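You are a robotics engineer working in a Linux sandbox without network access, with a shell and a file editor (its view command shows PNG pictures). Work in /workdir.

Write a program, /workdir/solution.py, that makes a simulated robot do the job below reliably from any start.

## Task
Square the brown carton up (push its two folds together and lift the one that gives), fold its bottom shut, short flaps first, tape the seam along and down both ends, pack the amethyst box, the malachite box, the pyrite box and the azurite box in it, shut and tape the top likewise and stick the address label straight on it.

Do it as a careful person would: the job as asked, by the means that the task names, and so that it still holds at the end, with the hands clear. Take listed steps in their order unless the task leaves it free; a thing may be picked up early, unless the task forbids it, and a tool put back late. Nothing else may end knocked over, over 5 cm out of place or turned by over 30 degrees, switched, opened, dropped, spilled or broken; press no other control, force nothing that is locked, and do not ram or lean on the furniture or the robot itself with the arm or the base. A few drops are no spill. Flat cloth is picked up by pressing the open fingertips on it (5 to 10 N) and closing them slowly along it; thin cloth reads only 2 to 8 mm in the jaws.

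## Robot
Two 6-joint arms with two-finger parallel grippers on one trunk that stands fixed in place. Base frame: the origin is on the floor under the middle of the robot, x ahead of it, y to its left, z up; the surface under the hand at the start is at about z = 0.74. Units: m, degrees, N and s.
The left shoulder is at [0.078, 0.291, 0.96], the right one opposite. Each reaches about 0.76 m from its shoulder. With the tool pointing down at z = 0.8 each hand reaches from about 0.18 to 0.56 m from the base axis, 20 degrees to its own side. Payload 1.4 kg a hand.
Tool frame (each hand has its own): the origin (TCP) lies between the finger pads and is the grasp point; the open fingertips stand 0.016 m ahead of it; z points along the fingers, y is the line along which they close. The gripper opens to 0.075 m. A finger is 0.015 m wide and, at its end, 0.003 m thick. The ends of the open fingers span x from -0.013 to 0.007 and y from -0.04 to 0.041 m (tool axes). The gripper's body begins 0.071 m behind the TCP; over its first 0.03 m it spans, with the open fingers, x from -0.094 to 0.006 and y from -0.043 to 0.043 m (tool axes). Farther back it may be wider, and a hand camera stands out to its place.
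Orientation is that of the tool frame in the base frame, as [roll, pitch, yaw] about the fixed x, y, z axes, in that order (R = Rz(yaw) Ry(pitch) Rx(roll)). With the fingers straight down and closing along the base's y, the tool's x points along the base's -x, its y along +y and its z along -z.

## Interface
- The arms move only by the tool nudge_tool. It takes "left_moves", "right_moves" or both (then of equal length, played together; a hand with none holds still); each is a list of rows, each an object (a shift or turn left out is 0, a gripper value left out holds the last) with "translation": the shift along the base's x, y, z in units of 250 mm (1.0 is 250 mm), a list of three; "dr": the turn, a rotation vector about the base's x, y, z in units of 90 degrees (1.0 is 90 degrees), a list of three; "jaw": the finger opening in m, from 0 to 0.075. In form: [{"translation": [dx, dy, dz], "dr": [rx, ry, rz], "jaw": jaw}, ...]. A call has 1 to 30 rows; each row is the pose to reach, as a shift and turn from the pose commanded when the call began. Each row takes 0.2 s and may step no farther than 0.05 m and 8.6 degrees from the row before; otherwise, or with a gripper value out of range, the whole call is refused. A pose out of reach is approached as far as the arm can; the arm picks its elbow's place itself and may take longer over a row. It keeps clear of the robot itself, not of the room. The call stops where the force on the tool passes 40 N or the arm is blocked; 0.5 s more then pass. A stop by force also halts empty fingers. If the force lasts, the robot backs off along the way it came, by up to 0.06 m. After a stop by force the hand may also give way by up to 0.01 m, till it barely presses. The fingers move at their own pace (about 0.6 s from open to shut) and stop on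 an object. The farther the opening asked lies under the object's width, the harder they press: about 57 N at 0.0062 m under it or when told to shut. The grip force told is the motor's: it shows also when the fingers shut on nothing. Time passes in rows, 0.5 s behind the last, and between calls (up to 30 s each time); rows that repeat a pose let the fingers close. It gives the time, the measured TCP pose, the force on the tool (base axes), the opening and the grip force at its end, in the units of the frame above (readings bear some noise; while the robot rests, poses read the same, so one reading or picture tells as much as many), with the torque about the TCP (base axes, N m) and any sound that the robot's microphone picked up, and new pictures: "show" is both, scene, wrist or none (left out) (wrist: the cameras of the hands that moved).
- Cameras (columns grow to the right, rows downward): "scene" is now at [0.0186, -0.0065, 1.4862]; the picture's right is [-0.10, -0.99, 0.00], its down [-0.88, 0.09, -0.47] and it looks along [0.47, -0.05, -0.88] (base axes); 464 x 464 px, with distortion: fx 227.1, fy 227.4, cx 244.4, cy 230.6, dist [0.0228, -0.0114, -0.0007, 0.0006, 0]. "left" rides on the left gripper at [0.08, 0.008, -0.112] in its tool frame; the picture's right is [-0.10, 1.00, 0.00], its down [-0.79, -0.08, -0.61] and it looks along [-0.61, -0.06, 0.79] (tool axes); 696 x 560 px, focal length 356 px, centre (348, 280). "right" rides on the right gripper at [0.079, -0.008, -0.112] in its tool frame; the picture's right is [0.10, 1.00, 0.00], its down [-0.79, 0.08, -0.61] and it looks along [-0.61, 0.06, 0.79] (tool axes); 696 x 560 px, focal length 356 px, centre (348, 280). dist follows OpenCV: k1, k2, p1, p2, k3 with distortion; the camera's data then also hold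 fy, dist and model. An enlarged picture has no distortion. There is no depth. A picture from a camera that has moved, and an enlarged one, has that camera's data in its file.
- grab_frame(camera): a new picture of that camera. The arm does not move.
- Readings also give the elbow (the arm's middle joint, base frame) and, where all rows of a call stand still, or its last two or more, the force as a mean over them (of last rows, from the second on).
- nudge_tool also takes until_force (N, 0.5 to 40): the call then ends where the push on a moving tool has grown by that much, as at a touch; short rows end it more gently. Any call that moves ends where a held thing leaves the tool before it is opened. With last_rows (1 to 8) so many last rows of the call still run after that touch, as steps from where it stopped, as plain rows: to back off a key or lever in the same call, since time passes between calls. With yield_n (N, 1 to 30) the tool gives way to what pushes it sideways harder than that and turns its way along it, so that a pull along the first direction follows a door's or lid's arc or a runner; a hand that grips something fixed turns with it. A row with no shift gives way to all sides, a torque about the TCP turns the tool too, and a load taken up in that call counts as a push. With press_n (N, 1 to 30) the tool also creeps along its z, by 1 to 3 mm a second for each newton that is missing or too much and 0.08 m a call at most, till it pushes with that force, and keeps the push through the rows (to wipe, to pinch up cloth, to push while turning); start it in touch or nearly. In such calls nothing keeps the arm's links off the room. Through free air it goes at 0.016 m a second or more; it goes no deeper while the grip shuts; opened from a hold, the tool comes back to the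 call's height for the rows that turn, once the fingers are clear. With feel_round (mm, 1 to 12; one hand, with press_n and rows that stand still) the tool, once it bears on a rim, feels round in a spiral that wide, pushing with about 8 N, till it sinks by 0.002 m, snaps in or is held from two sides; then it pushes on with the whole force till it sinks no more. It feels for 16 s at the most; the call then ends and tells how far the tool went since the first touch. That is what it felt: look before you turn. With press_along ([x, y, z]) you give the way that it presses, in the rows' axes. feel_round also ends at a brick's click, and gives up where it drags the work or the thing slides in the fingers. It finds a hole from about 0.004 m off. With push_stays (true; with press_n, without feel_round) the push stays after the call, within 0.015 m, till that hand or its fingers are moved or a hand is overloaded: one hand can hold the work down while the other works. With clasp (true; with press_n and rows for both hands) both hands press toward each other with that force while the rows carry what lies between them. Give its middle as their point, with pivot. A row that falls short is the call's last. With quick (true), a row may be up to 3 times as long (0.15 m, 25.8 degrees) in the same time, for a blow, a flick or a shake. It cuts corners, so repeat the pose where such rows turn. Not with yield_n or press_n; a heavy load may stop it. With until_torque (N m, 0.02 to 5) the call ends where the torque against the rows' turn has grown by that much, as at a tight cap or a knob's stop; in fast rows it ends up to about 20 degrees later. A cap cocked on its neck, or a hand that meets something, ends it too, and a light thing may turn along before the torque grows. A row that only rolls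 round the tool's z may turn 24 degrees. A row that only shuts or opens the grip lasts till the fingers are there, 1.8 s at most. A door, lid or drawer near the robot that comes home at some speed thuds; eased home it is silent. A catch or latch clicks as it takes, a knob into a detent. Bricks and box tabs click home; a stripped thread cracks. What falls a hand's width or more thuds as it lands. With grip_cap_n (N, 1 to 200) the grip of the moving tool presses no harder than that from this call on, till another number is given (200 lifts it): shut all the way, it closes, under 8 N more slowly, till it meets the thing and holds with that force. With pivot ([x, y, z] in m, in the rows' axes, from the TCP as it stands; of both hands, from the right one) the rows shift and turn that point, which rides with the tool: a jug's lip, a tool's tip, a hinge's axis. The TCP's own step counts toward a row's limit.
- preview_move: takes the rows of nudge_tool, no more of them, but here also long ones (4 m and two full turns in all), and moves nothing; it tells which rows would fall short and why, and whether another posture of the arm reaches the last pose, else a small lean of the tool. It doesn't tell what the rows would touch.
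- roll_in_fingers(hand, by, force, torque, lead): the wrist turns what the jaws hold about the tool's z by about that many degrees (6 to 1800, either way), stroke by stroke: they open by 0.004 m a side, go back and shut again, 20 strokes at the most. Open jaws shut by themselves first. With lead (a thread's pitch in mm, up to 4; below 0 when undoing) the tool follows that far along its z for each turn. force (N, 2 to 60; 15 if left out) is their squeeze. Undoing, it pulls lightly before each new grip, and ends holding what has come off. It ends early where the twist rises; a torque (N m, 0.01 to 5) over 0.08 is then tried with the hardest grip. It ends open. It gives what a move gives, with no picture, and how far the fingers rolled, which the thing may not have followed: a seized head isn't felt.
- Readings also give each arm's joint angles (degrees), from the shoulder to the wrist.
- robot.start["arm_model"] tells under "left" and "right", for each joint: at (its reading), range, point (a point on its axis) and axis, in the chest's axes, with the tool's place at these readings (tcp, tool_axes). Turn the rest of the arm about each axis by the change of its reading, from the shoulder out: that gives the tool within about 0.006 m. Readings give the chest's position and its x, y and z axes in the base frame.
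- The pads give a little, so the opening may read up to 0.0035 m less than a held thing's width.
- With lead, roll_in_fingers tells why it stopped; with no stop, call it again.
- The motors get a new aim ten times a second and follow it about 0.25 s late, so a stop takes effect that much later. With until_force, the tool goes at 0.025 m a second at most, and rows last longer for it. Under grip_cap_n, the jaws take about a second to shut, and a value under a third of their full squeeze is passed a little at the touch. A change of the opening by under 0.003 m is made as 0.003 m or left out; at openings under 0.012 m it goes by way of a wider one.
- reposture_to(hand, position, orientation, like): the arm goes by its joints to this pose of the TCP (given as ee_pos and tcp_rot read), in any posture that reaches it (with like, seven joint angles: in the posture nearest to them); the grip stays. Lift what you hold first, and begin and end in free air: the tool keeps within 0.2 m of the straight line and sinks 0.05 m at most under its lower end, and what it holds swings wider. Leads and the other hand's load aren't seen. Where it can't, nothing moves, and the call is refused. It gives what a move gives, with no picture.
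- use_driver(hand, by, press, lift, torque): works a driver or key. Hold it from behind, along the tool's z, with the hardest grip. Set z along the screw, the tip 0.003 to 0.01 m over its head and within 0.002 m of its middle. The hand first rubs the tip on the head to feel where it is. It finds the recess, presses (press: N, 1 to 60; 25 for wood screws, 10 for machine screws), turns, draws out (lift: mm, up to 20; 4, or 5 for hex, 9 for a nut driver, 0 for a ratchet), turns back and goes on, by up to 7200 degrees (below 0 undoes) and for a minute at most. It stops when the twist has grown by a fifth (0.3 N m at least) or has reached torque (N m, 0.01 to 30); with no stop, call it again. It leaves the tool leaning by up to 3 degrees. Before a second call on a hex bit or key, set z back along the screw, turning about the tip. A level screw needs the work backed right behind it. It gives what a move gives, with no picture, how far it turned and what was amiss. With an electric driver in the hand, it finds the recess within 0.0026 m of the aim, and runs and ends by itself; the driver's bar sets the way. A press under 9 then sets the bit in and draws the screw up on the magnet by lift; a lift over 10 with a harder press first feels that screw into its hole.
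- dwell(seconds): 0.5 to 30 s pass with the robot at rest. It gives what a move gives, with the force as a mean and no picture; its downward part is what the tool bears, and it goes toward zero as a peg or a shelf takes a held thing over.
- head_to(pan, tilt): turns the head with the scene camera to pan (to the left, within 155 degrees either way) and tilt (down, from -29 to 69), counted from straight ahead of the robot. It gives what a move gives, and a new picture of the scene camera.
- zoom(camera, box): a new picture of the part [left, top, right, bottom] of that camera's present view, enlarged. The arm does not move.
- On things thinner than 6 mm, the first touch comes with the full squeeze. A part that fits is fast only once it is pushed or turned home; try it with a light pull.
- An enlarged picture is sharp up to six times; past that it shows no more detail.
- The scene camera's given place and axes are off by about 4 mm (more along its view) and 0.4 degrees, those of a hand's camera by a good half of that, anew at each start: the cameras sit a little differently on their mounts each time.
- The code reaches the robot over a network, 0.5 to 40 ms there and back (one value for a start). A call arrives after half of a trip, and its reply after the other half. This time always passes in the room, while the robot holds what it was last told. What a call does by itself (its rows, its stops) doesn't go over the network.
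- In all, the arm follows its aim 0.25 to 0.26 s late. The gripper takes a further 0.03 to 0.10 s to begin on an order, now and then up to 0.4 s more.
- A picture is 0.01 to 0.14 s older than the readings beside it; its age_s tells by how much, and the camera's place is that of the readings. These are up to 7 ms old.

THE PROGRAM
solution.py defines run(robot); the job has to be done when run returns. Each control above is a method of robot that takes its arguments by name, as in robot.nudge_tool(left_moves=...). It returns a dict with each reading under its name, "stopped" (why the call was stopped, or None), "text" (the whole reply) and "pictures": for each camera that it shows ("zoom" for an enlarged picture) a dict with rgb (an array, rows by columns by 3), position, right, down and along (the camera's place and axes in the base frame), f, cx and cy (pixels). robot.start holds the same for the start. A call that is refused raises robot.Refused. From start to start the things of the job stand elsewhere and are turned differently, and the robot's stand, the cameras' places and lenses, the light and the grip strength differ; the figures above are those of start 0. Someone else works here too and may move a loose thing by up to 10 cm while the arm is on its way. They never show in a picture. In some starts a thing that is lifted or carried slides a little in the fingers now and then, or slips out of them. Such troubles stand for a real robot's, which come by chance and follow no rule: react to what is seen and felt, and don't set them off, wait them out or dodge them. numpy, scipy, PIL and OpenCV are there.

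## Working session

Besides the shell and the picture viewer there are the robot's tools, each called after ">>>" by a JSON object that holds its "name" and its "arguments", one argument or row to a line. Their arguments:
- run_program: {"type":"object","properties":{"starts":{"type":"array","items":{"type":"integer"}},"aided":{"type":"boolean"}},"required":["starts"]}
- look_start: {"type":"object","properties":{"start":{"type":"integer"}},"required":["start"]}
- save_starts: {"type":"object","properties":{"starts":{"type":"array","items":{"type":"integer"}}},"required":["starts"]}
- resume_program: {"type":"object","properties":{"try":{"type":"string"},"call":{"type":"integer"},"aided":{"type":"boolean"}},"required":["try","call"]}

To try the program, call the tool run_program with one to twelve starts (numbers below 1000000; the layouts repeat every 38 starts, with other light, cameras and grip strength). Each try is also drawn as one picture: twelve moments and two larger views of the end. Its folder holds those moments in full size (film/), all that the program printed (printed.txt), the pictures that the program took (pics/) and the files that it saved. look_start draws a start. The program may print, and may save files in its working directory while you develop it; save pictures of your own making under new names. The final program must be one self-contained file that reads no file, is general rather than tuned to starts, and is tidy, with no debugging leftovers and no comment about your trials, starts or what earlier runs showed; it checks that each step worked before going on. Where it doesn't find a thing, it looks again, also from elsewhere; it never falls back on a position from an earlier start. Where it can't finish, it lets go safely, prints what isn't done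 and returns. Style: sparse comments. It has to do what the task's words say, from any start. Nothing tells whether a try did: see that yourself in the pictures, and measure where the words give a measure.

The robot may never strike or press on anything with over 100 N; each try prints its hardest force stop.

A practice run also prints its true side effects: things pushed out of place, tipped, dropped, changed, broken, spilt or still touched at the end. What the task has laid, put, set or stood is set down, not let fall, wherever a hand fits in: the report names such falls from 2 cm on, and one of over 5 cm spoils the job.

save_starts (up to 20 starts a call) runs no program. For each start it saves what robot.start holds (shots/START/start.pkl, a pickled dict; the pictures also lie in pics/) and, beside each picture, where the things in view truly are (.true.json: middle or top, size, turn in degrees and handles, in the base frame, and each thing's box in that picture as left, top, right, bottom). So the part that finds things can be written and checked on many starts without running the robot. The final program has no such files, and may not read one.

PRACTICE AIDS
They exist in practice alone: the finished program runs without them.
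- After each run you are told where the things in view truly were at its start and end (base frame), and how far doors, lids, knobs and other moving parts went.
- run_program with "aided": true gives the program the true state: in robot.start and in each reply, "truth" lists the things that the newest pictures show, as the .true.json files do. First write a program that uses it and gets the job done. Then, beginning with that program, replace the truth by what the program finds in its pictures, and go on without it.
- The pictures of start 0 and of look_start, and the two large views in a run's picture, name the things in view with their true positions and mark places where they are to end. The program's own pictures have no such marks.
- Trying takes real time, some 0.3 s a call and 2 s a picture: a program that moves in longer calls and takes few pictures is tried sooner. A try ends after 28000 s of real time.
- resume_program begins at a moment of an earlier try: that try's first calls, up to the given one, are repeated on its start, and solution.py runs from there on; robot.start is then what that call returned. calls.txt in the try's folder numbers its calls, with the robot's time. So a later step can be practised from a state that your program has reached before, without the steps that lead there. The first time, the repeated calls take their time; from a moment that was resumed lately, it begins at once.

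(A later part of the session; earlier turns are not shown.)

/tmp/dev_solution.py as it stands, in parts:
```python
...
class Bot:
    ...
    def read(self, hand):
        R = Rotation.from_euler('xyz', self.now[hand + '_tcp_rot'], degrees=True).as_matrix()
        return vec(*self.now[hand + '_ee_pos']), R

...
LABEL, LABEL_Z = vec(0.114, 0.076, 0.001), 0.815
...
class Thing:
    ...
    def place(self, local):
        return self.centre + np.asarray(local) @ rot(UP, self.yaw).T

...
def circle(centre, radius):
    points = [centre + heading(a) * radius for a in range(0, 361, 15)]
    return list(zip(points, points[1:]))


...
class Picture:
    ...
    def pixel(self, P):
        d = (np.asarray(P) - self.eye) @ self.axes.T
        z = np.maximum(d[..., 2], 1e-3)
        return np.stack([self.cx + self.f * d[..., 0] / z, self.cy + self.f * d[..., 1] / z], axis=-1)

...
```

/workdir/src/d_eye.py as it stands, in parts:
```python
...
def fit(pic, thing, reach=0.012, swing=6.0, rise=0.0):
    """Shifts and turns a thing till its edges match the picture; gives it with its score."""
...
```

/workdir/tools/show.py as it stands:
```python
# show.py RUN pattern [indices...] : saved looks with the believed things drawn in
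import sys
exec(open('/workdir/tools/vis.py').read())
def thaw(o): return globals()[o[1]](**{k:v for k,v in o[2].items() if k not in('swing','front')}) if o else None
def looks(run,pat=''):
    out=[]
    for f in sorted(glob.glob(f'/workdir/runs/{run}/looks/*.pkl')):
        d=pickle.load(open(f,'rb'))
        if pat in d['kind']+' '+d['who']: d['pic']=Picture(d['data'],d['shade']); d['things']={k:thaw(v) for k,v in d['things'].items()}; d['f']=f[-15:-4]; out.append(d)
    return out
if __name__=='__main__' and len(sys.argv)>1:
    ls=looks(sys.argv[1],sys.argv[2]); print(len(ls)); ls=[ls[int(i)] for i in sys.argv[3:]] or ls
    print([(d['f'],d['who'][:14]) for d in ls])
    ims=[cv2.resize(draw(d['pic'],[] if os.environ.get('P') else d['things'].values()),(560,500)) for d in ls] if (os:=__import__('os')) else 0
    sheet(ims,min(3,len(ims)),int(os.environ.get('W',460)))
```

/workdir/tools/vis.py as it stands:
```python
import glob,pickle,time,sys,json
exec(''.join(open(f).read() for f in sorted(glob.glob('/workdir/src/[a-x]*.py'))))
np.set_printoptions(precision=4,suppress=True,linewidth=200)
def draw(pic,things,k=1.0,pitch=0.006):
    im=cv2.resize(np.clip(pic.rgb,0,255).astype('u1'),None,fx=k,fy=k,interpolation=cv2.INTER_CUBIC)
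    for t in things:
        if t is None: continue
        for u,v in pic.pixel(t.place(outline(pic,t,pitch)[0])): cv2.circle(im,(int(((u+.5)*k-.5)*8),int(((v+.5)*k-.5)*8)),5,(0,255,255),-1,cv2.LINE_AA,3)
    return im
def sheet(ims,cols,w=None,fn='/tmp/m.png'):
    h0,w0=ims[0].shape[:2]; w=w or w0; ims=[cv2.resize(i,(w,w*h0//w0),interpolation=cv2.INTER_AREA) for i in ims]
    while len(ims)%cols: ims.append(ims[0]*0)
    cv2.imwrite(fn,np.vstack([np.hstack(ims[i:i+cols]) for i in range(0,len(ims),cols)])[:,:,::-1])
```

View /tmp/m.png

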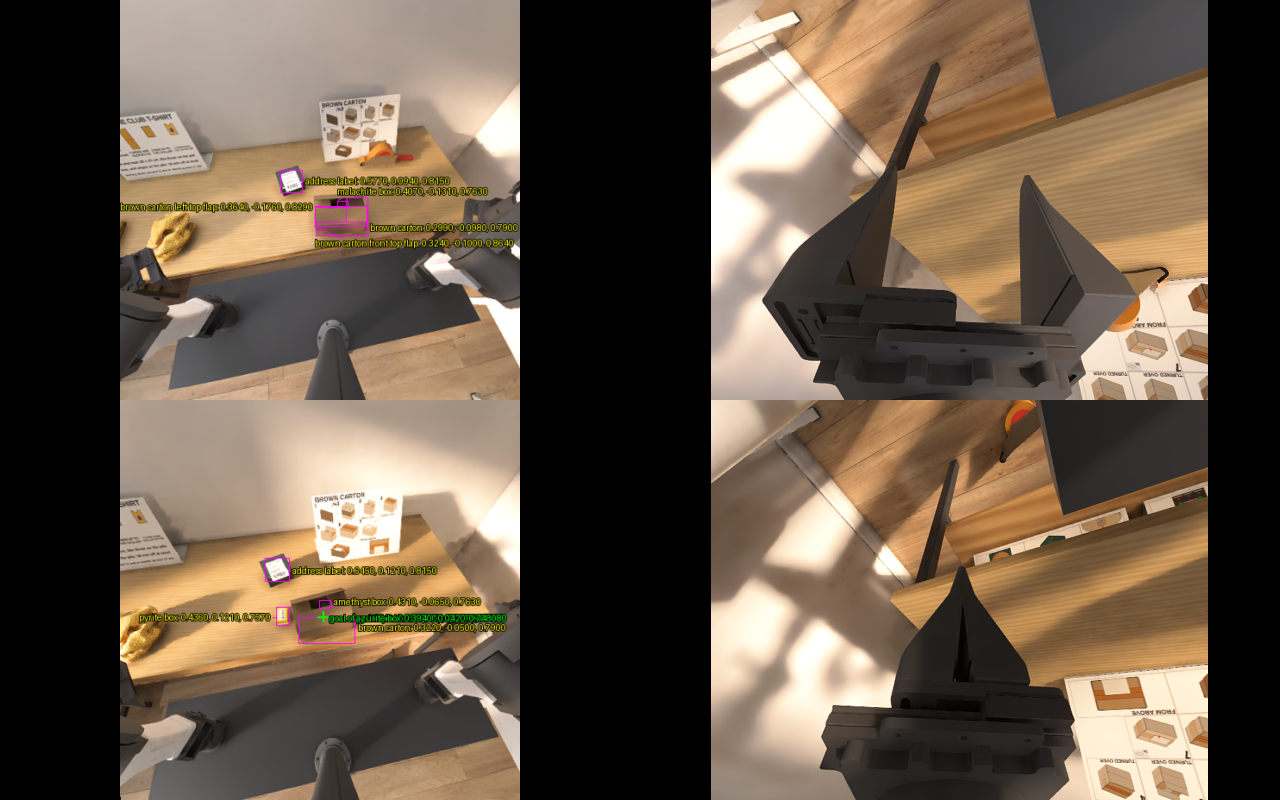

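```bash
cd /workdir && for s in 3 9 13 19 29; do echo "## $s"; awk '/== 16/,0' runs/096_start$s/log.txt | grep -E "plan|label |twist|stuck" | head -5 | cut -c1-100 | tr '\n' ';'; echo; grep -E "take_label" runs/096_start$s/moves.txt | tail -6 | cut -c1-70; done; grep -n "def held_label_twist" -A24 src/d_eye.py; cat > /tmp/v.py <<'E'
import sys; sys.argv=sys.argv[:1]
exec(open('/workdir/tools/show.py').read())
ims=[]
for s in (9,13,19,29):
    ls=looks(f'096_start{s}','_label')
    a=[d for d in ls if d['kind']=='left'][0]; b=[d for d in ls if d['who'].startswith('lay_label')][0]
    seen,_=fit(a['pic'],a['things']['label'],0.018,10,0.014)
    ims+=[cv2.resize(draw(a['pic'],[seen]),(500,420)),cv2.resize(b['pic'].rgb.clip(0,255).astype('u1'),(500,420))]
sheet(ims[0::2]+ims[1::2],4,400)
E
python3 /tmp/v.py
```

```text
## 3
== 16 stick_label t=1130.1;   plan [340 -135 0] 20 -1;   label 0.9 [-6 -4 7] -1;  1170 see lay_label<stick_label up[346 -132] y18 s0 sc0.51 err[-0 -3] C[339 -124 790] y-72 t90 W89 ;   twist 2.0;
1155 take_label<stick_label l[535 22 820] e[-2 0 -1] w30  C[339 -124 8
1156 take_label<stick_label l[540 18 826] e[-2 -1 -7] w30  C[339 -124 
1157 settle<take_label<stick_label l[542 18 834] e[1 -2 1] w30  C[339 
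1159 take_label<stick_label l[585 19 812] e[1 0 8] w30  C[339 -124 834
1161 grip<take_label<stick_label l[588 18 827] e[3 -1 22] w0  C[339 -1
1166 take_label<stick_label l[464 22 925] e[3 1 2] w0  C[339 -124 790]
## 9
== 16 stick_label t=1219.3;   plan [400 -240 0] 20 -1;   label 0.81 [-7 2 1] 1;  1262 see lay_label<stick_label up[403 -235] y18 s0 sc0.46 err[0 -4] C[410 -224 790] y-72 t90 W90 B;  TROUBLE: the label is not in the fingers;
1247 take_label<stick_label l[434 -7 823] e[-1 1 2] w30  C[409 -224 79
1248 take_label<stick_label l[438 -2 826] e[-1 2 -1] w30  C[409 -224 7
1248 settle<take_label<stick_label l[439 -6 828] e[-1 -1 1] w30  C[409
1251 take_label<stick_label l[476 -1 806] e[-4 -5 8] w30  C[409 -224 7
1252 grip<take_label<stick_label l[482 -1 823] e[1 -6 25] w0  C[410 -2
1258 take_label<stick_label l[360 -22 910] e[0 1 -6] w0  C[410 -224 79
## 13
== 16 stick_label t=1203.9;   plan [370 -190 0] 20 -1;   label 0.85 [6 1 4] -1;  1245 see lay_label<stick_label up[373 -220] y14 s0 sc0.40 err[-1 -2] C[368 -215 790] y-76 t90 W88 ;  1245 see lay_label<stick_label up[373 -220] y14 s0 sc0.44 err[-1 -2] C[368 -215 790] y-76 t90 W88 ;
1230 take_label<stick_label l[448 61 823] e[-3 -0 1] w30  C[367 -182 7
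1231 settle<take_label<stick_label l[451 60 821] e[0 -1 0] w30  C[367 
1232 take_label<stick_label l[469 64 829] e[1 0 -1] w30  C[367 -182 79
1234 take_label<stick_label l[515 61 809] e[6 -5 8] w30  C[367 -182 83
1236 grip<take_label<stick_label l[512 59 816] e[2 -8 15] w9  C[367 -1
1241 take_label<stick_label l[376 67 870] e[-9 9 -48] w5  C[367 -182 7
## 19
== 16 stick_label t=1183.7;   plan [368 -105 0] 3 1;   label 0.84 [0 -8 -10] -2;  1203 see lay_label<stick_label up[373 -79] y5 s0 sc0.17 err[40 128] C[330 -211 790] y-87 t90 W90 B;  1203 see lay_label<stick_label up[308 -206] y2 s0 sc0.43 err[-25 2] C[330 -211 790] y-87 t90 W90 B;
1189 take_label<stick_label l[452 167 822] e[1 -0 1] w30  C[365 -111 7
1190 take_label<stick_label l[466 157 818] e[3 1 1] w30  C[365 -111 79
1191 settle<take_label<stick_label l[463 156 817] e[1 0 0] w30  C[365 
1193 take_label<stick_label l[500 137 796] e[1 2 8] w30  C[365 -111 79
1195 grip<take_label<stick_label l[503 133 803] e[4 -2 15] w9  C[365 -
1200 take_label<stick_label l[364 206 858] e[-27 8 -46] w5  C[365 -111
## 29
== 16 stick_label t=1136.0;   plan [310 -210 0] 30 -1;   label 0.77 [13 7 -18] 4;  1178 see lay_label<stick_label up[309 -207] y32 s0 sc0.50 err[1 -3] C[312 -206 790] y-59 t90 W89 B;   twist 0.0;
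1162 take_label<stick_label l[438 1 824] e[1 -2 2] w30  C[315 -204 834
1163 settle<take_label<stick_label l[437 3 820] e[0 -0 -1] w30  C[315 
1164 take_label<stick_label l[461 9 806] e[-1 0 -2] w30  C[315 -204 83
1166 take_label<stick_label l[502 15 796] e[0 -8 16] w30  C[315 -204 7
1168 grip<take_label<stick_label l[498 12 803] e[-4 -12 24] w9  C[315 
1173 take_label<stick_label l[386 -2 851] e[0 17 -46] w5  C[314 -204 8
282:def held_label_twist(pic, P, yaw):
283-    """How far the label that is held at P is turned from this yaw, by its edge in the fingers; None if there is none."""
284-    paper = cv2.morphologyEx(pic.mask('white').astype(np.uint8), cv2.MORPH_OPEN, np.ones((3, 3), np.uint8))
285-    for blob in sorted(blobs(paper, 100), key=cv2.contourArea, reverse=True):
286-        x, y, _ = ((pic.point(blob, P[2] - SAG) - P) @ rot(UP, yaw)).T
287-        a, b = np.argmax(y - 2 * x), np.argmax(-y - 2 * x)
288-        print('   blob', mm((x.mean(), y.mean(), np.ptp(x), np.ptp(y))), mm((x[a], y[a], x[b], y[b])))
289-        if apart((x.mean(), y.mean()), (0.03, 0)) < 0.06 and min(np.ptp(x), np.ptp(y)) > 0.025:
290-            whole = abs(y[a] - y[b] - LABEL[1]) < 0.015 and abs(x[a] + x[b] + 0.03) < 0.06
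291-            return np.degrees(np.arctan2(x[b] - x[a], y[a] - y[b])) * whole
292-    return None
293-
294-
295-def fit_rim(pic, carton):
296-    """Shifts and turns the open carton till the corrugated edges of its flaps match a close picture."""
297-    rough = roughness(pic, 3)
298-    points = dots(rectangle(WIDTH / 2, LENGTH / 2, carton.hinge + FLAP - 0.002), 0.008)[0]
299-    points = points[pic.shows(carton.place(points))]
300-    if len(points) < 25:
301-        return carton, 0.0
302-    for step, count in ((0.003, 7), (0.001, 3)):
303-        line, yaws = np.arange(-count, count + 1) * step, carton.yaw + np.arange(-4, 5) * step * 600
304-        shifts = np.stack(np.meshgrid(line, line, np.arange(-3, 4) * step * 1.5), axis=-1).reshape(-1, 3)
305-        scores = np.array([pic.sample(rough, carton.centre + points @ rot(UP, a).T + shifts[:, None]).mean(axis=1) for a in yaws])
306-        i, j = np.unravel_index(scores.argmax(), scores.shape)
```

View /tmp/m.png

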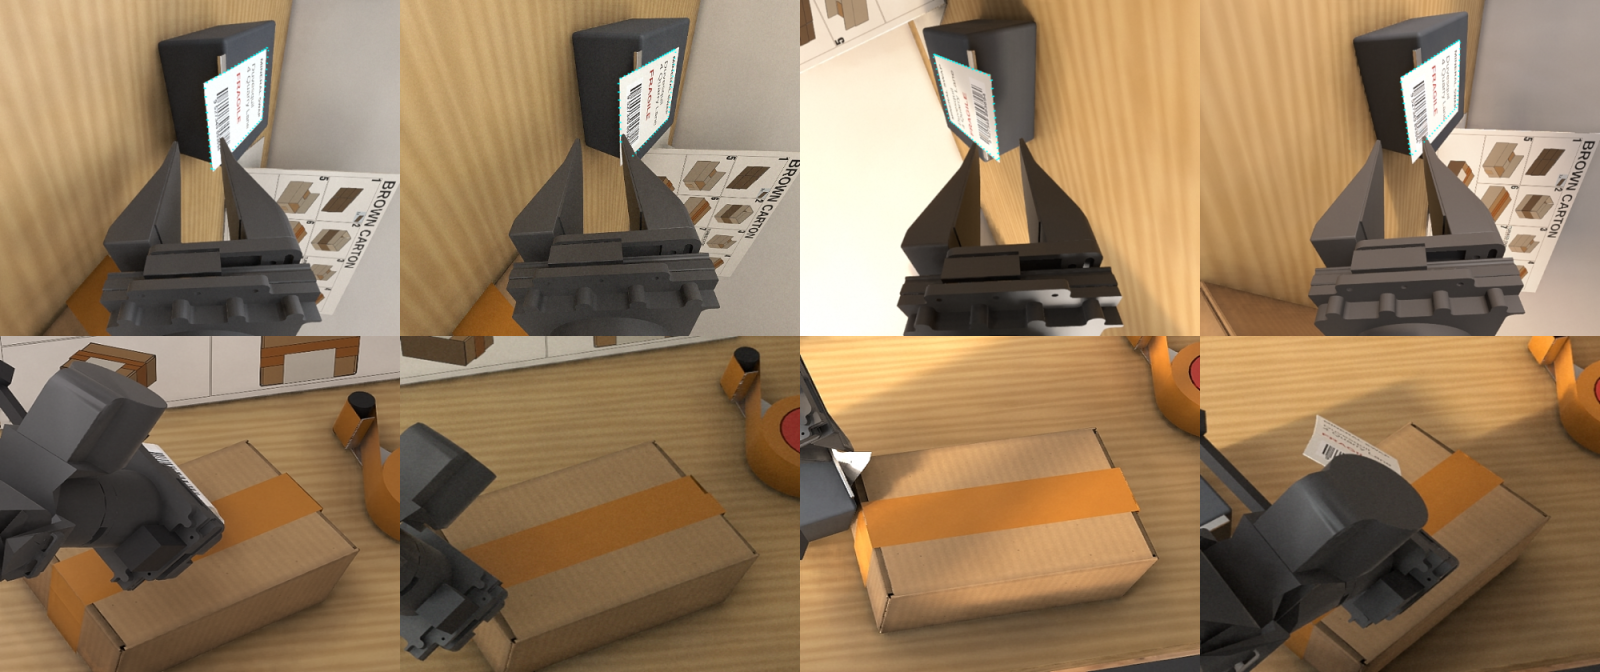

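```bash
cd /workdir && diff old/src3/j_label.py src/j_label.py | grep '^<' | cut -c1-150 | head -40; for r in runs/09[1-4]_*; do if grep -q "take_label" $r/moves.txt 2>/dev/null; then echo "## $r $(awk '/== 16/,0' $r/log.txt | grep -E "plan|  label |twist|stuck|TROUBLE" | head -5 | cut -c3-60 | tr '\n' ';')"; grep -E "take_label" $r/moves.txt | tail -3 | head -2| awk '{printf "%s %s %s %s %s %s %s | ", $3,$4,$5,$6,$7,$8,$9}'; echo; fi; done
```

```text
< PEELING = ((0, 0.005), (-0.02, 0.012), (-0.045, 0.03), (-0.075, 0.06), (-0.095, 0.1))
<     return pinching(job.bot, label_place(job, carton, right - 0.043, up), carton.yaw - 90 - twist, flip, jaw)
<     bot, others = job.bot, job.blocks(job.carton)
<     taking = {flip: [at_label(bot, job.label, flip, *where)['left'] for where in ((-0.035, 0.03, 0.03), (-0.025, 0, 0.03), *PEELING)]
<     bot.go(at(seen, -0.012))
<     bot.go(at(seen, 0.016), step=0.008)
<     yaw = held_label_yaw(job.look(job.carton.at(0, 0, 0.05), 0.3), bot.point('left'), job.carton.yaw - 90)
<     if yaw is None:
<     twist = yaw - job.carton.yaw + 90
<     print('   twist', round(twist, 1))
## runs/091_start4 
l[519 226 815] e[-0 2 3] w30 | l[521 226 821] e[2 2 9] w0 | 
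## runs/092_start21  label 0.73 [-7 8 11] 2; twist 9.1; stuck ('[-6 -11 27]', 78);TROUBLE: the label is not straight on the carton; stuck ('[-6 -11 27]', 78);
l[587 132 834] e[1 -1 7] w30 | l[589 134 841] e[3 2 14] w0 | 
## runs/093_start2  plan [451 -39 0] 3 1; label 0.82 [-6 2 2] 1; twist -2.2; stuck ('[16 -5 27]', -92);
l[636 250 819] e[-0 0 1] w30 | l[640 252 832] e[4 2 13] w0 | 
## runs/093_start21  plan [389 -116 0] 3 1; label 0.73 [-25 14 20] 1;TROUBLE: the label is not in the fingers; plan [390 -116 0] 3 1; label 0.81 [-9 12 12] 1;
l[584 136 836] e[-1 1 7] w30 | l[588 134 845] e[2 -1 16] w0 | 
## runs/093_start33  plan [397 -69 0] -4 1; label 0.71 [-1 12 23] 5; twist -2.4; stuck ('[25 -9 27]', 90);
l[569 178 840] e[-2 -3 1] w30 | l[577 173 858] e[6 -7 18] w0 | 
## runs/093_start34  plan [440 -120 0] 0 1; label 0.73 [-8 -1 15] 0; twist 3.9; stuck ('[23 -6 27]', 90);
l[612 -1 835] e[3 -2 4] w30 | l[616 -6 851] e[6 -7 19] w0 | 
## runs/093_start5  plan [340 -110 0] 20 -1; label 0.8 [-15 9 13] 2;TROUBLE: the label is not in the fingers; plan [340 -110 0] 20 -1; label 0.8 [-14 9 12] 2;
l[520 87 836] e[-0 1 7] w30 | l[520 87 836] e[-0 0 7] w0 | 
## runs/093_start8  plan [398 -72 0] 2 1; label 0.77 [3 8 4] 3; twist -2.8; stuck ('[16 4 27]', -90);
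l[618 154 821] e[1 -0 0] w30 | l[625 152 837] e[7 -2 16] w0 | 
```

```bash
cd /workdir && cat > /tmp/v.py <<'E'
import sys; sys.argv=sys.argv[:1]
exec(open('/workdir/tools/show.py').read())
ims=[]
for s in (9,19):
    a=[d for d in looks(f'096_start{s}','_label') if d['kind']=='left'][0]; pic=a['pic']
    seen,_=fit(pic,a['things']['label'],0.018,10,0.014)
    u,v=pic.pixel(seen.place((-0.04,0,LABEL_Z))).astype(int)
    im=pic.rgb.clip(0,255).astype('u1').copy()
    im=cv2.resize(np.clip((im/255.)**0.6*255,0,255).astype('u1'),None,fx=3,fy=3,interpolation=cv2.INTER_CUBIC)
    for x,z,c in ((-0.033,0.815,(255,0,0)),(-0.033,0.805,(0,255,0)),(-0.033,0.74,(0,0,255)),(-0.043,0.811,(255,0,255))):
        for y in np.linspace(-0.06,0.06,13):
            q=pic.pixel(seen.place((x,y,z)))*3+1; cv2.circle(im,(int(q[0]),int(q[1])),2,c,-1)
    ims.append(im[max(0,3*v-420):max(0,3*v-420)+780,3*u-330:3*u+330])
sheet(ims,2,660)
E
python3 /tmp/v.py
```

```text
(no output)
```

View /tmp/m.png

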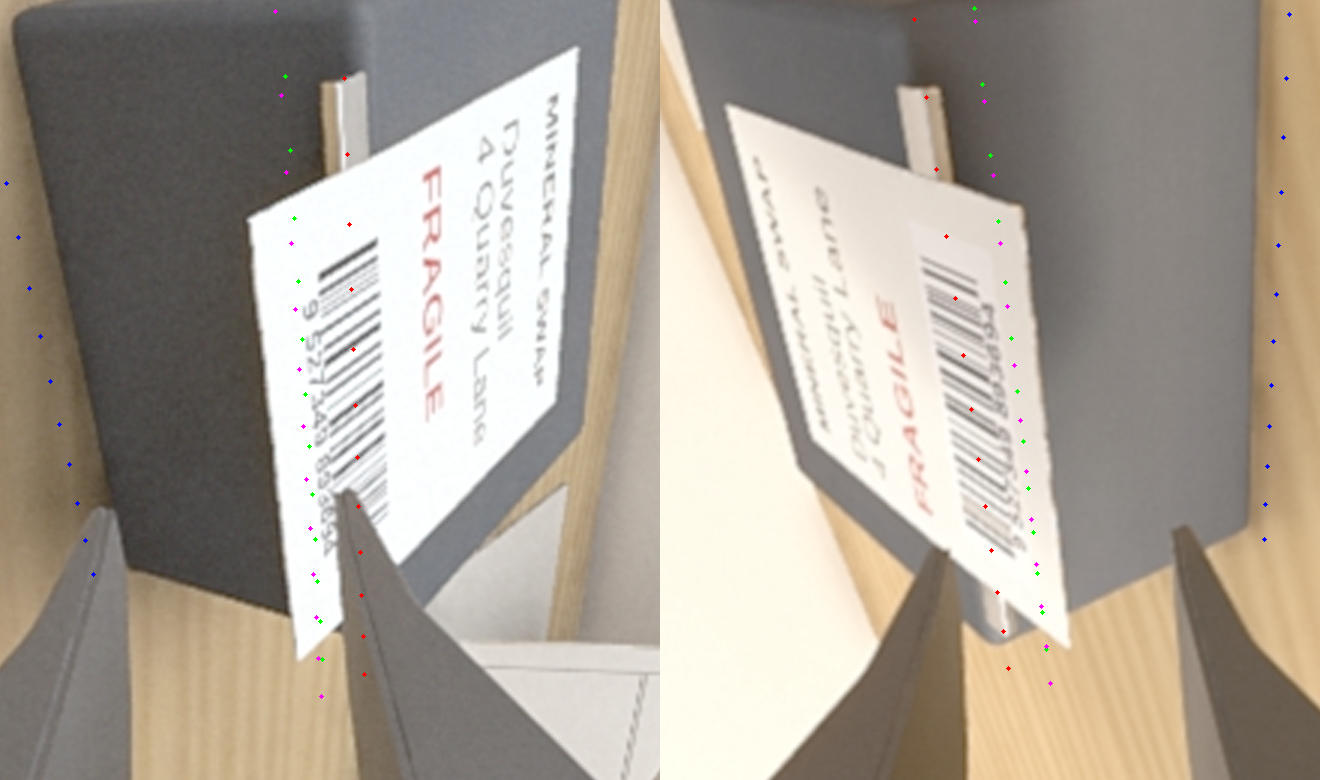

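```bash
cd /workdir && wc -l src/*.py && cat src/a_kin.py src/a_shape.py src/b_bot.py
```

```text
   146 src/a_kin.py
    61 src/a_shape.py
   177 src/b_bot.py
   149 src/c_things.py
   339 src/d_eye.py
   202 src/e_job.py
   400 src/f_open.py
   111 src/g_flaps.py
   234 src/h_boxes.py
   222 src/i_tape.py
   137 src/j_label.py
    84 src/z_run.py
    98 src/zz_dev.py
  2360 total
"""Erects a carton, tapes its bottom, packs four boxes, tapes its top and labels it."""
import functools
import itertools
import re
from dataclasses import dataclass, replace

import cv2
import numpy as np
from scipy.spatial.transform import Rotation

TABLE = 0.74
UP = np.array([0.0, 0.0, 1.0])
EX = np.array([1.0, 0.0, 0.0])
EY = np.array([0.0, 1.0, 0.0])


# ---------------------------------------------------------------- geometry

def vec(*a):
    return np.array(a, float)


def unit(v):
    v = np.asarray(v, float)
    return v / np.linalg.norm(v)


def cos(deg):
    return np.cos(np.radians(deg))


def sin(deg):
    return np.sin(np.radians(deg))


def rot(axis, deg):
    x, y, z = axis
    K = np.array([[0, -z, y], [z, 0, -x], [-y, x, 0]])
    return np.eye(3) + sin(deg) * K + (1 - cos(deg)) * K @ K


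def rotvec(R):
    return Rotation.from_matrix(R).as_rotvec()


def from_rotvec(v):
    return Rotation.from_rotvec(v).as_matrix()


def angle_of(R):
    return np.degrees(np.linalg.norm(rotvec(R)))


def wrap(deg, period=360.0):
    return (deg + period / 2) % period - period / 2


def heading(deg):
    return vec(cos(deg), sin(deg), 0)


def level(p, z=0.0):
    return vec(p[0], p[1], z)


def apart(p, q):
    return np.hypot(p[0] - q[0], p[1] - q[1])


def yaw_of(v):
    return np.degrees(np.arctan2(v[1], v[0]))


def frame(z, y):
    """Tool axes with the fingers along z, closing as nearly as can be along y."""
    z = unit(z)
    y = unit(y - z * (z @ y))
    return np.column_stack([np.cross(y, z), y, z])


def down(yaw=0.0, lean=0.0, side=0.0):
    """Fingers down, turned by yaw; lean swings the tips ahead, side swings them to the left."""
    return rot(UP, yaw) @ rot(EX, side) @ rot(EY, -lean) @ np.diag([-1.0, 1.0, -1.0])


# -------------------------------------------------------------- kinematics

UPPER, FORE, FORE_BEND, WRIST, TOOL_Z, TOOL_X = 0.264, 0.2522, 13.76, 0.0741, 0.1662, 0.044
LIMITS = np.array([[-148, 173], [-88, 118], [2, 175], [-88, 88], [2, 178], [-118, 118]], float)
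SIDE = {'left': 1.0, 'right': -1.0}


def links(hand, q):
    """Shoulder, elbow, wrist, wrist centre, TCP and tool axes at six joint angles."""
    s = SIDE[hand]
    A = rot(UP, -s * q[0])
    shoulder = vec(0.06, 0.3 * s, 0.96) + A @ vec(0.02, 0, 0)
    elbow = shoulder + A @ rot(EY, q[1]) @ UP * UPPER
    wrist = elbow + A @ rot(EY, q[1] + q[2] - FORE_BEND) @ UP * FORE
    B = A @ rot(EY, q[1] + q[2] + q[3])
    centre = wrist + B @ UP * WRIST
    R = B @ rot(EX, -s * (q[4] - 90)) @ rot(UP, -s * q[5])
    return shoulder, elbow, wrist, centre, centre + R @ vec(TOOL_X, 0, TOOL_Z), R


def joints(hand, p, R):
    """Joint angles for a tool pose and how many degrees they keep from their ends (below 0: out of reach)."""
    s = SIDE[hand]
    w = p - R @ vec(TOOL_X, 0, TOOL_Z) - vec(0.06, 0.3 * s, 0.96)
    az = np.arctan2(w[1], w[0])
    c, n = np.cos(az), np.sin(az)
    M = np.array([[c, n, 0], [-n, c, 0], [0, 0, 1]]) @ R
    pitch = np.arctan2(M[0, 2], M[2, 2])
    if pitch < -np.pi / 2:
        pitch += 2 * np.pi
    swing = np.arcsin(np.clip(M[1, 2], -1, 1))
    roll = np.arctan2(M[1, 0], M[1, 1])
    r = np.hypot(w[0], w[1]) - 0.02 - WRIST * np.sin(pitch)
    h = w[2] - WRIST * np.cos(pitch)
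    d = np.hypot(r, h)
    bend = np.arccos(np.clip((d * d - UPPER ** 2 - FORE ** 2) / (2 * UPPER * FORE), -1, 1))
    q1 = np.degrees(np.arctan2(r, h) - np.arctan2(FORE * np.sin(bend), UPPER + FORE * np.cos(bend)))
    q2 = np.degrees(bend) + FORE_BEND
    q = vec(-s * np.degrees(az), q1, q2, np.degrees(pitch) - q1 - q2, 90 + s * np.degrees(swing), -s * np.degrees(roll))
    return q, min((q - LIMITS[:, 0]).min(), (LIMITS[:, 1] - q).min(), (UPPER + FORE - 0.004 - d) * 1000)


def jacobian(hand, q):
    """Shift and turn of the tool for each radian of each joint."""
    p, R = links(hand, q)[4:]
    cols = []
    for k in range(6):
        p1, R1 = links(hand, q + 0.01 * np.eye(6)[k])[4:]
        cols.append(np.r_[p1 - p, rotvec(R1 @ R.T)] / np.radians(0.01))
    return np.array(cols).T


STIFFNESS = vec(80, 80, 80, 10, 10, 10)


def loaded(hand, p, R, force, torque=None):
    """The aim at which the soft joints hold the pose while the tool gives this force (at the fingertips if no torque)."""
    q = joints(hand, p, R)[0]
    if torque is None:
        torque = np.cross(R @ vec(0, 0, 0.012), force)
    return links(hand, q + np.degrees(jacobian(hand, q).T @ np.r_[force, torque] / STIFFNESS))[4:]


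# --------------------------------------------------------------- clearance

@functools.lru_cache(maxsize=64)
def hand_balls(opening):
    """Balls (x, y, z, radius) in tool axes that fill the gripper and its camera."""
    balls = [(0.08, 0, -0.112, 0.022), (0.045, 0, -0.122, 0.01), (0.01, 0, -0.135, 0.01),
             (-0.044, 0, -0.105, 0.032), (-0.044, 0, -0.14, 0.032), (-0.044, 0, -0.17, 0.034),
             (-0.08, 0, -0.092, 0.016)]
    for s in (-1, 1):
        y = opening / 2
        balls += [(-0.003, s * (y + 0.002), 0.01, 0.006), (-0.006, s * (y + 0.004), -0.006, 0.009),
                  (-0.006, s * (y + 0.009), -0.028, 0.011), (-0.024, s * (y + 0.009), -0.032, 0.011),
                  (-0.008, s * (y + 0.022), -0.053, 0.014), (-0.034, s * (y + 0.02), -0.056, 0.015),
                  (-0.06, s * (y + 0.02), -0.064, 0.014),
                  (-0.008, s * 0.034, -0.08, 0.013), (-0.044, s * 0.034, -0.08, 0.013), (-0.08, s * 0.034, -0.08, 0.013)]
    return np.array(balls)


def arm_balls(hand, p, R, opening, load=()):
    """Middles and radii of balls that fill the hand with its load, the wrist and the forearm."""
    _, elbow, wrist, centre = links(hand, joints(hand, p, R)[0])[:4]
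    across = unit(np.cross(UP, centre - vec(0.06, 0.3 * SIDE[hand], 0)))
    front = np.cross(unit(centre - wrist), across)
    balls = np.vstack([hand_balls(opening), *load])
    more = [centre + front * 0.055, wrist + front * 0.04] + [wrist + (elbow - wrist) * t for t in np.linspace(0, 1, 7)]
    return np.vstack([p + balls[:, :3] @ R.T, more]), np.r_[balls[:, 3], [0.043] * len(more)]


def room(hand, pose):
    """How far a pose keeps from the joints' ends (degrees) and from the robot's platform and shoulder (mm)."""
    p, R, opening = (*pose, None)[:3]
    q, spare = joints(hand, p, R)
    if spare < -10 or min(p[0], p[0] - 0.2 * R[0, 2]) > 0.3:
        return spare
    pitch, out = q[1:4].sum(), heading(-SIDE[hand] * q[0])
    wrist = p - R @ vec(TOOL_X, 0, TOOL_Z) + 0.055 * (UP * sin(pitch) - out * cos(pitch))
    balls = hand_balls(0.04 if opening is None else opening)
    (x, y, z), radii = np.vstack([p + balls[:, :3] @ R.T, wrist]).T, np.append(balls[:, 3], 0.043)
    platform = np.maximum(x - 0.168, z - 0.854) - radii
    shoulder = np.maximum(np.hypot(x - 0.06, y - 0.3 * SIDE[hand]) - 0.063, z - 0.985) - radii
    return min(spare, 1000 * platform.min(), 1000 * shoulder.min())


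def least_room(*goals):
    return min(room(hand, pose) for goal in goals for hand, pose in goal.items())


def block(centre, size, yaw):
    return np.asarray(centre, float), np.asarray(size, float) / 2, rot(UP, yaw)


def gap(middles, radii, blocks):
    """Least distance of the balls from the blocks; below 0 where they overlap."""
    least = np.inf
    for centre, half, R in blocks:
        d = np.abs((middles - centre) @ R) - half
        d = np.linalg.norm(np.maximum(d, 0), axis=1) + np.minimum(d.max(axis=1), 0)
        least = min(least, (d - radii).min())
    return least


# ------------------------------------------------------------------ motion

HANDS = ('left', 'right')
TIP = vec(-0.003, 0, 0.014)
PARK = vec(-60, -15, 125, 62, 90, -30)
TABLE_TOP = block((0.6, 0, TABLE - 0.05), (1.0, 2.0, 0.1), 0)


class Trouble(Exception):
    pass


def blend(a, b, t):
    return a[0] + (b[0] - a[0]) * t, from_rotvec(rotvec(b[1] @ a[1].T) * t) @ a[1]


def raised(pose, height):
    return (pose[0] + UP * height, *pose[1:])


def joint_path(hand, a, b, count):
    qa, qb = joints(hand, a[0], a[1])[0], joints(hand, b[0], b[1])[0]
    return [links(hand, qa + (qb - qa) * (i + 1) / count)[4:] for i in range(count)]


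class Bot:
    """Absolute moves on top of nudge_tool.

    A pose is (position, axes, opening or None) as the arm reads it; a goal is a pose for each hand that moves.
    Places are given as the head's camera sees them; offset leads from those to each arm's readings.
    """

    def __init__(self, robot):
        self.robot = robot
        self.now = dict(robot.start)
        self.aim = {h: self.read(h) for h in HANDS}
        self.offset = {h: np.zeros(3) for h in HANDS}
        self.load = {h: () for h in HANDS}

    def note(self, reply):
        self.now.update(reply)
        return reply

    def read(self, hand):
        R = Rotation.from_euler('xyz', self.now[hand + '_tcp_rot'], degrees=True).as_matrix()
        return vec(*self.now[hand + '_ee_pos']), R

    def width(self, hand):
        return self.now[hand + '_width']

    def point(self, hand, at=TIP):
        p, R = self.read(hand)
        return p + R @ at - self.offset[hand]

    def pose(self, hand, P, R, jaw=None, at=TIP, force=None, torque=None):
        """The aim that puts the tool's point `at` on P, pushing with this force."""
        p = P + self.offset[hand] - R @ at
        return (p, R, jaw) if force is None else (*loaded(hand, p, R, force, torque), jaw)

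    def shifted(self, hand, by, jaw=None):
        return self.aim[hand][0] + by, self.aim[hand][1], jaw

    def balls(self, hand, pose):
        opening = pose[2] if len(pose) > 2 and pose[2] is not None else self.width(hand)
        return arm_balls(hand, pose[0] - self.offset[hand], pose[1], opening, self.load[hand])

    def sweep(self, *goals):
        """The balls of the arms at all these goals."""
        balls = [self.balls(h, pose) for goal in goals for h, pose in goal.items()]
        return np.vstack([middles for middles, _ in balls]), np.concatenate([radii for _, radii in balls])

    def play(self, paths, slack=1.0, **options):
        """Runs equally long lists of poses, one row for each; a few rows may fall a little short."""
        moves = {}
        for h, path in paths.items():
            p0, R0 = self.aim[h]
            moves[h + '_moves'] = [
                {'translation': ((p - p0) / 0.25).tolist(), 'dr': (rotvec(R @ R0.T) / (np.pi / 2)).tolist(),
                 **({} if jaw is None else {'jaw': float(jaw)})} for p, R, jaw in path[:30]]
        try:
            reply = self.note(self.robot.nudge_tool(**moves, **options))
        except self.robot.Refused as refusal:
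            raise Trouble(f'a move was refused: {refusal}')
        why = reply['stopped'] or next((text for key, text in reply.items() if 'out of reach' in key), '')
        done = int(re.search(r'row (\d+)|$', why)[1] or 1) if why else 30
        self.aim.update({h: path[:done][-1][:2] for h, path in paths.items()})
        if reply['stopped']:
            goal, self.aim = {h: (*self.aim[h], None) for h in HANDS}, {h: self.read(h) for h in HANDS}
            lost = [h for h in HANDS if self.load[h] and h + ' hand' in why and 'left the tool' in why]
            self.load.update(dict.fromkeys(lost, ()))
            # Card that springs from the fingers ends a call as a dropped load does.
            if lost or 'left the tool' not in why:
                raise Trouble(f'a move ended early: {why}')
            self.go({**goal, **{h: path[:done][-1] for h, path in paths.items()}})
        elif why:
            short = re.search(r'short by ([\d.]+) m and ([\d.]+)', why)
            slack -= max(float(short[1]) / 0.014, float(short[2]) / 9, 0.15) if short else 2
            if slack < 0:
                raise Trouble(f'a move fell short: {why}')
        if done < len(next(iter(paths.values()))):
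            self.play({h: path[done:] for h, path in paths.items()}, slack, **options)

    def go(self, *goals, step=0.025, turn=6.0, hold=0, **options):
        """Straight lines through the goals."""
        paths = {h: [] for goal in goals for h in goal}
        last = {h: (*self.aim[h], None) for h in paths}
        for goal in goals:
            goal = {**last, **goal}
            n = max(max(np.linalg.norm(g[0] - last[h][0]) / step, angle_of(g[1] @ last[h][1].T) / turn) for h, g in goal.items())
            n = max(1, int(np.ceil(n - 1e-6)))
            for h, g in goal.items():
                paths[h] += [(*blend(last[h], g, (i + 1) / n), g[2]) for i in range(n)]
            last = goal
        self.play({h: path + path[-1:] * hold for h, path in paths.items()}, **options)

    def grip(self, hand, opening, rows=4, **options):
        self.play({hand: [(*self.aim[hand], opening)] * rows}, **options)
        return self.width(hand)

    def wait(self, seconds):
        self.note(self.robot.dwell(seconds=seconds))

    def lag(self, hand):
        return self.read(hand)[0] - self.aim[hand][0]

    def settle(self, *hands):
        """Takes up what the hands rest off their aims, unless it is more than free air explains."""
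        goal = {h: (*self.aim[h], None) for h in hands if np.linalg.norm(self.lag(h) + UP * 0.007) < 0.02
                and (np.linalg.norm(self.lag(h)) > 0.0025 or angle_of(self.read(h)[1] @ self.aim[h][1].T) > 1.5)}
        for h in goal:
            self.aim[h] = self.read(h)
        if goal:
            self.go(goal)

    def route(self, hand, goal, blocks):
        """Waypoints to a pose that keep the arm clear of the blocks."""
        start = (*self.aim[hand], None)
        wide = max(self.width(hand), goal[2] or 0)

        def clear(pose):
            return min(gap(*self.balls(hand, (pose[0], pose[1], wide)), blocks), 0.021 + room(hand, pose) / 1000)

        def lifted(pose, height):
            shoulder = vec(0.06, 0.3 * SIDE[hand], pose[0][2])
            for inward in (0, 0.03, 0.06, 0.1):
                higher = (pose[0] + UP * height + unit(shoulder - pose[0]) * inward, pose[1], None)
                if room(hand, higher) > 3:
                    return [higher]
            return []

        need, best = min(0.025, clear(start), clear(goal)) - 0.003, None
        for a, b in ((0, 0), (0.05, 0), (0, 0.05), (0.05, 0.05), (0.1, 0.05), (0.05, 0.1), (0.1, 0.1), (0.16, 0.16), (0.22, 0.22)):
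            way = (lifted(start, a) if a else []) + (lifted(goal, b) if b else []) + [goal]
            least = min(clear(p) for u, v in zip([start] + way, way) for p in joint_path(hand, u, v, 10))
            if least >= need:
                return way
            if best is None or least > best[0]:
                best = least, way
        return best[1]

    def travel(self, goal, blocks, pace=0.04):
        """Goes to a goal by the joints, which never leaves the arms' reach."""
        paths = {}
        for h, pose in goal.items():
            last, paths[h] = self.aim[h], []
            for way in self.route(h, pose, blocks + [TABLE_TOP]):
                for count in range(1, 100):
                    leg = joint_path(h, last, way, count)
                    if all(np.linalg.norm(u[0] - v[0]) < pace and angle_of(u[1] @ v[1].T) < pace * 205
                           for u, v in zip([last] + leg, leg)):
                        break
                paths[h] += [(*p, way[2]) for p in leg]
                last = way
        count = max(map(len, paths.values()))
        self.play({h: path + path[-1:] * (count - len(path)) for h, path in paths.items()})
```

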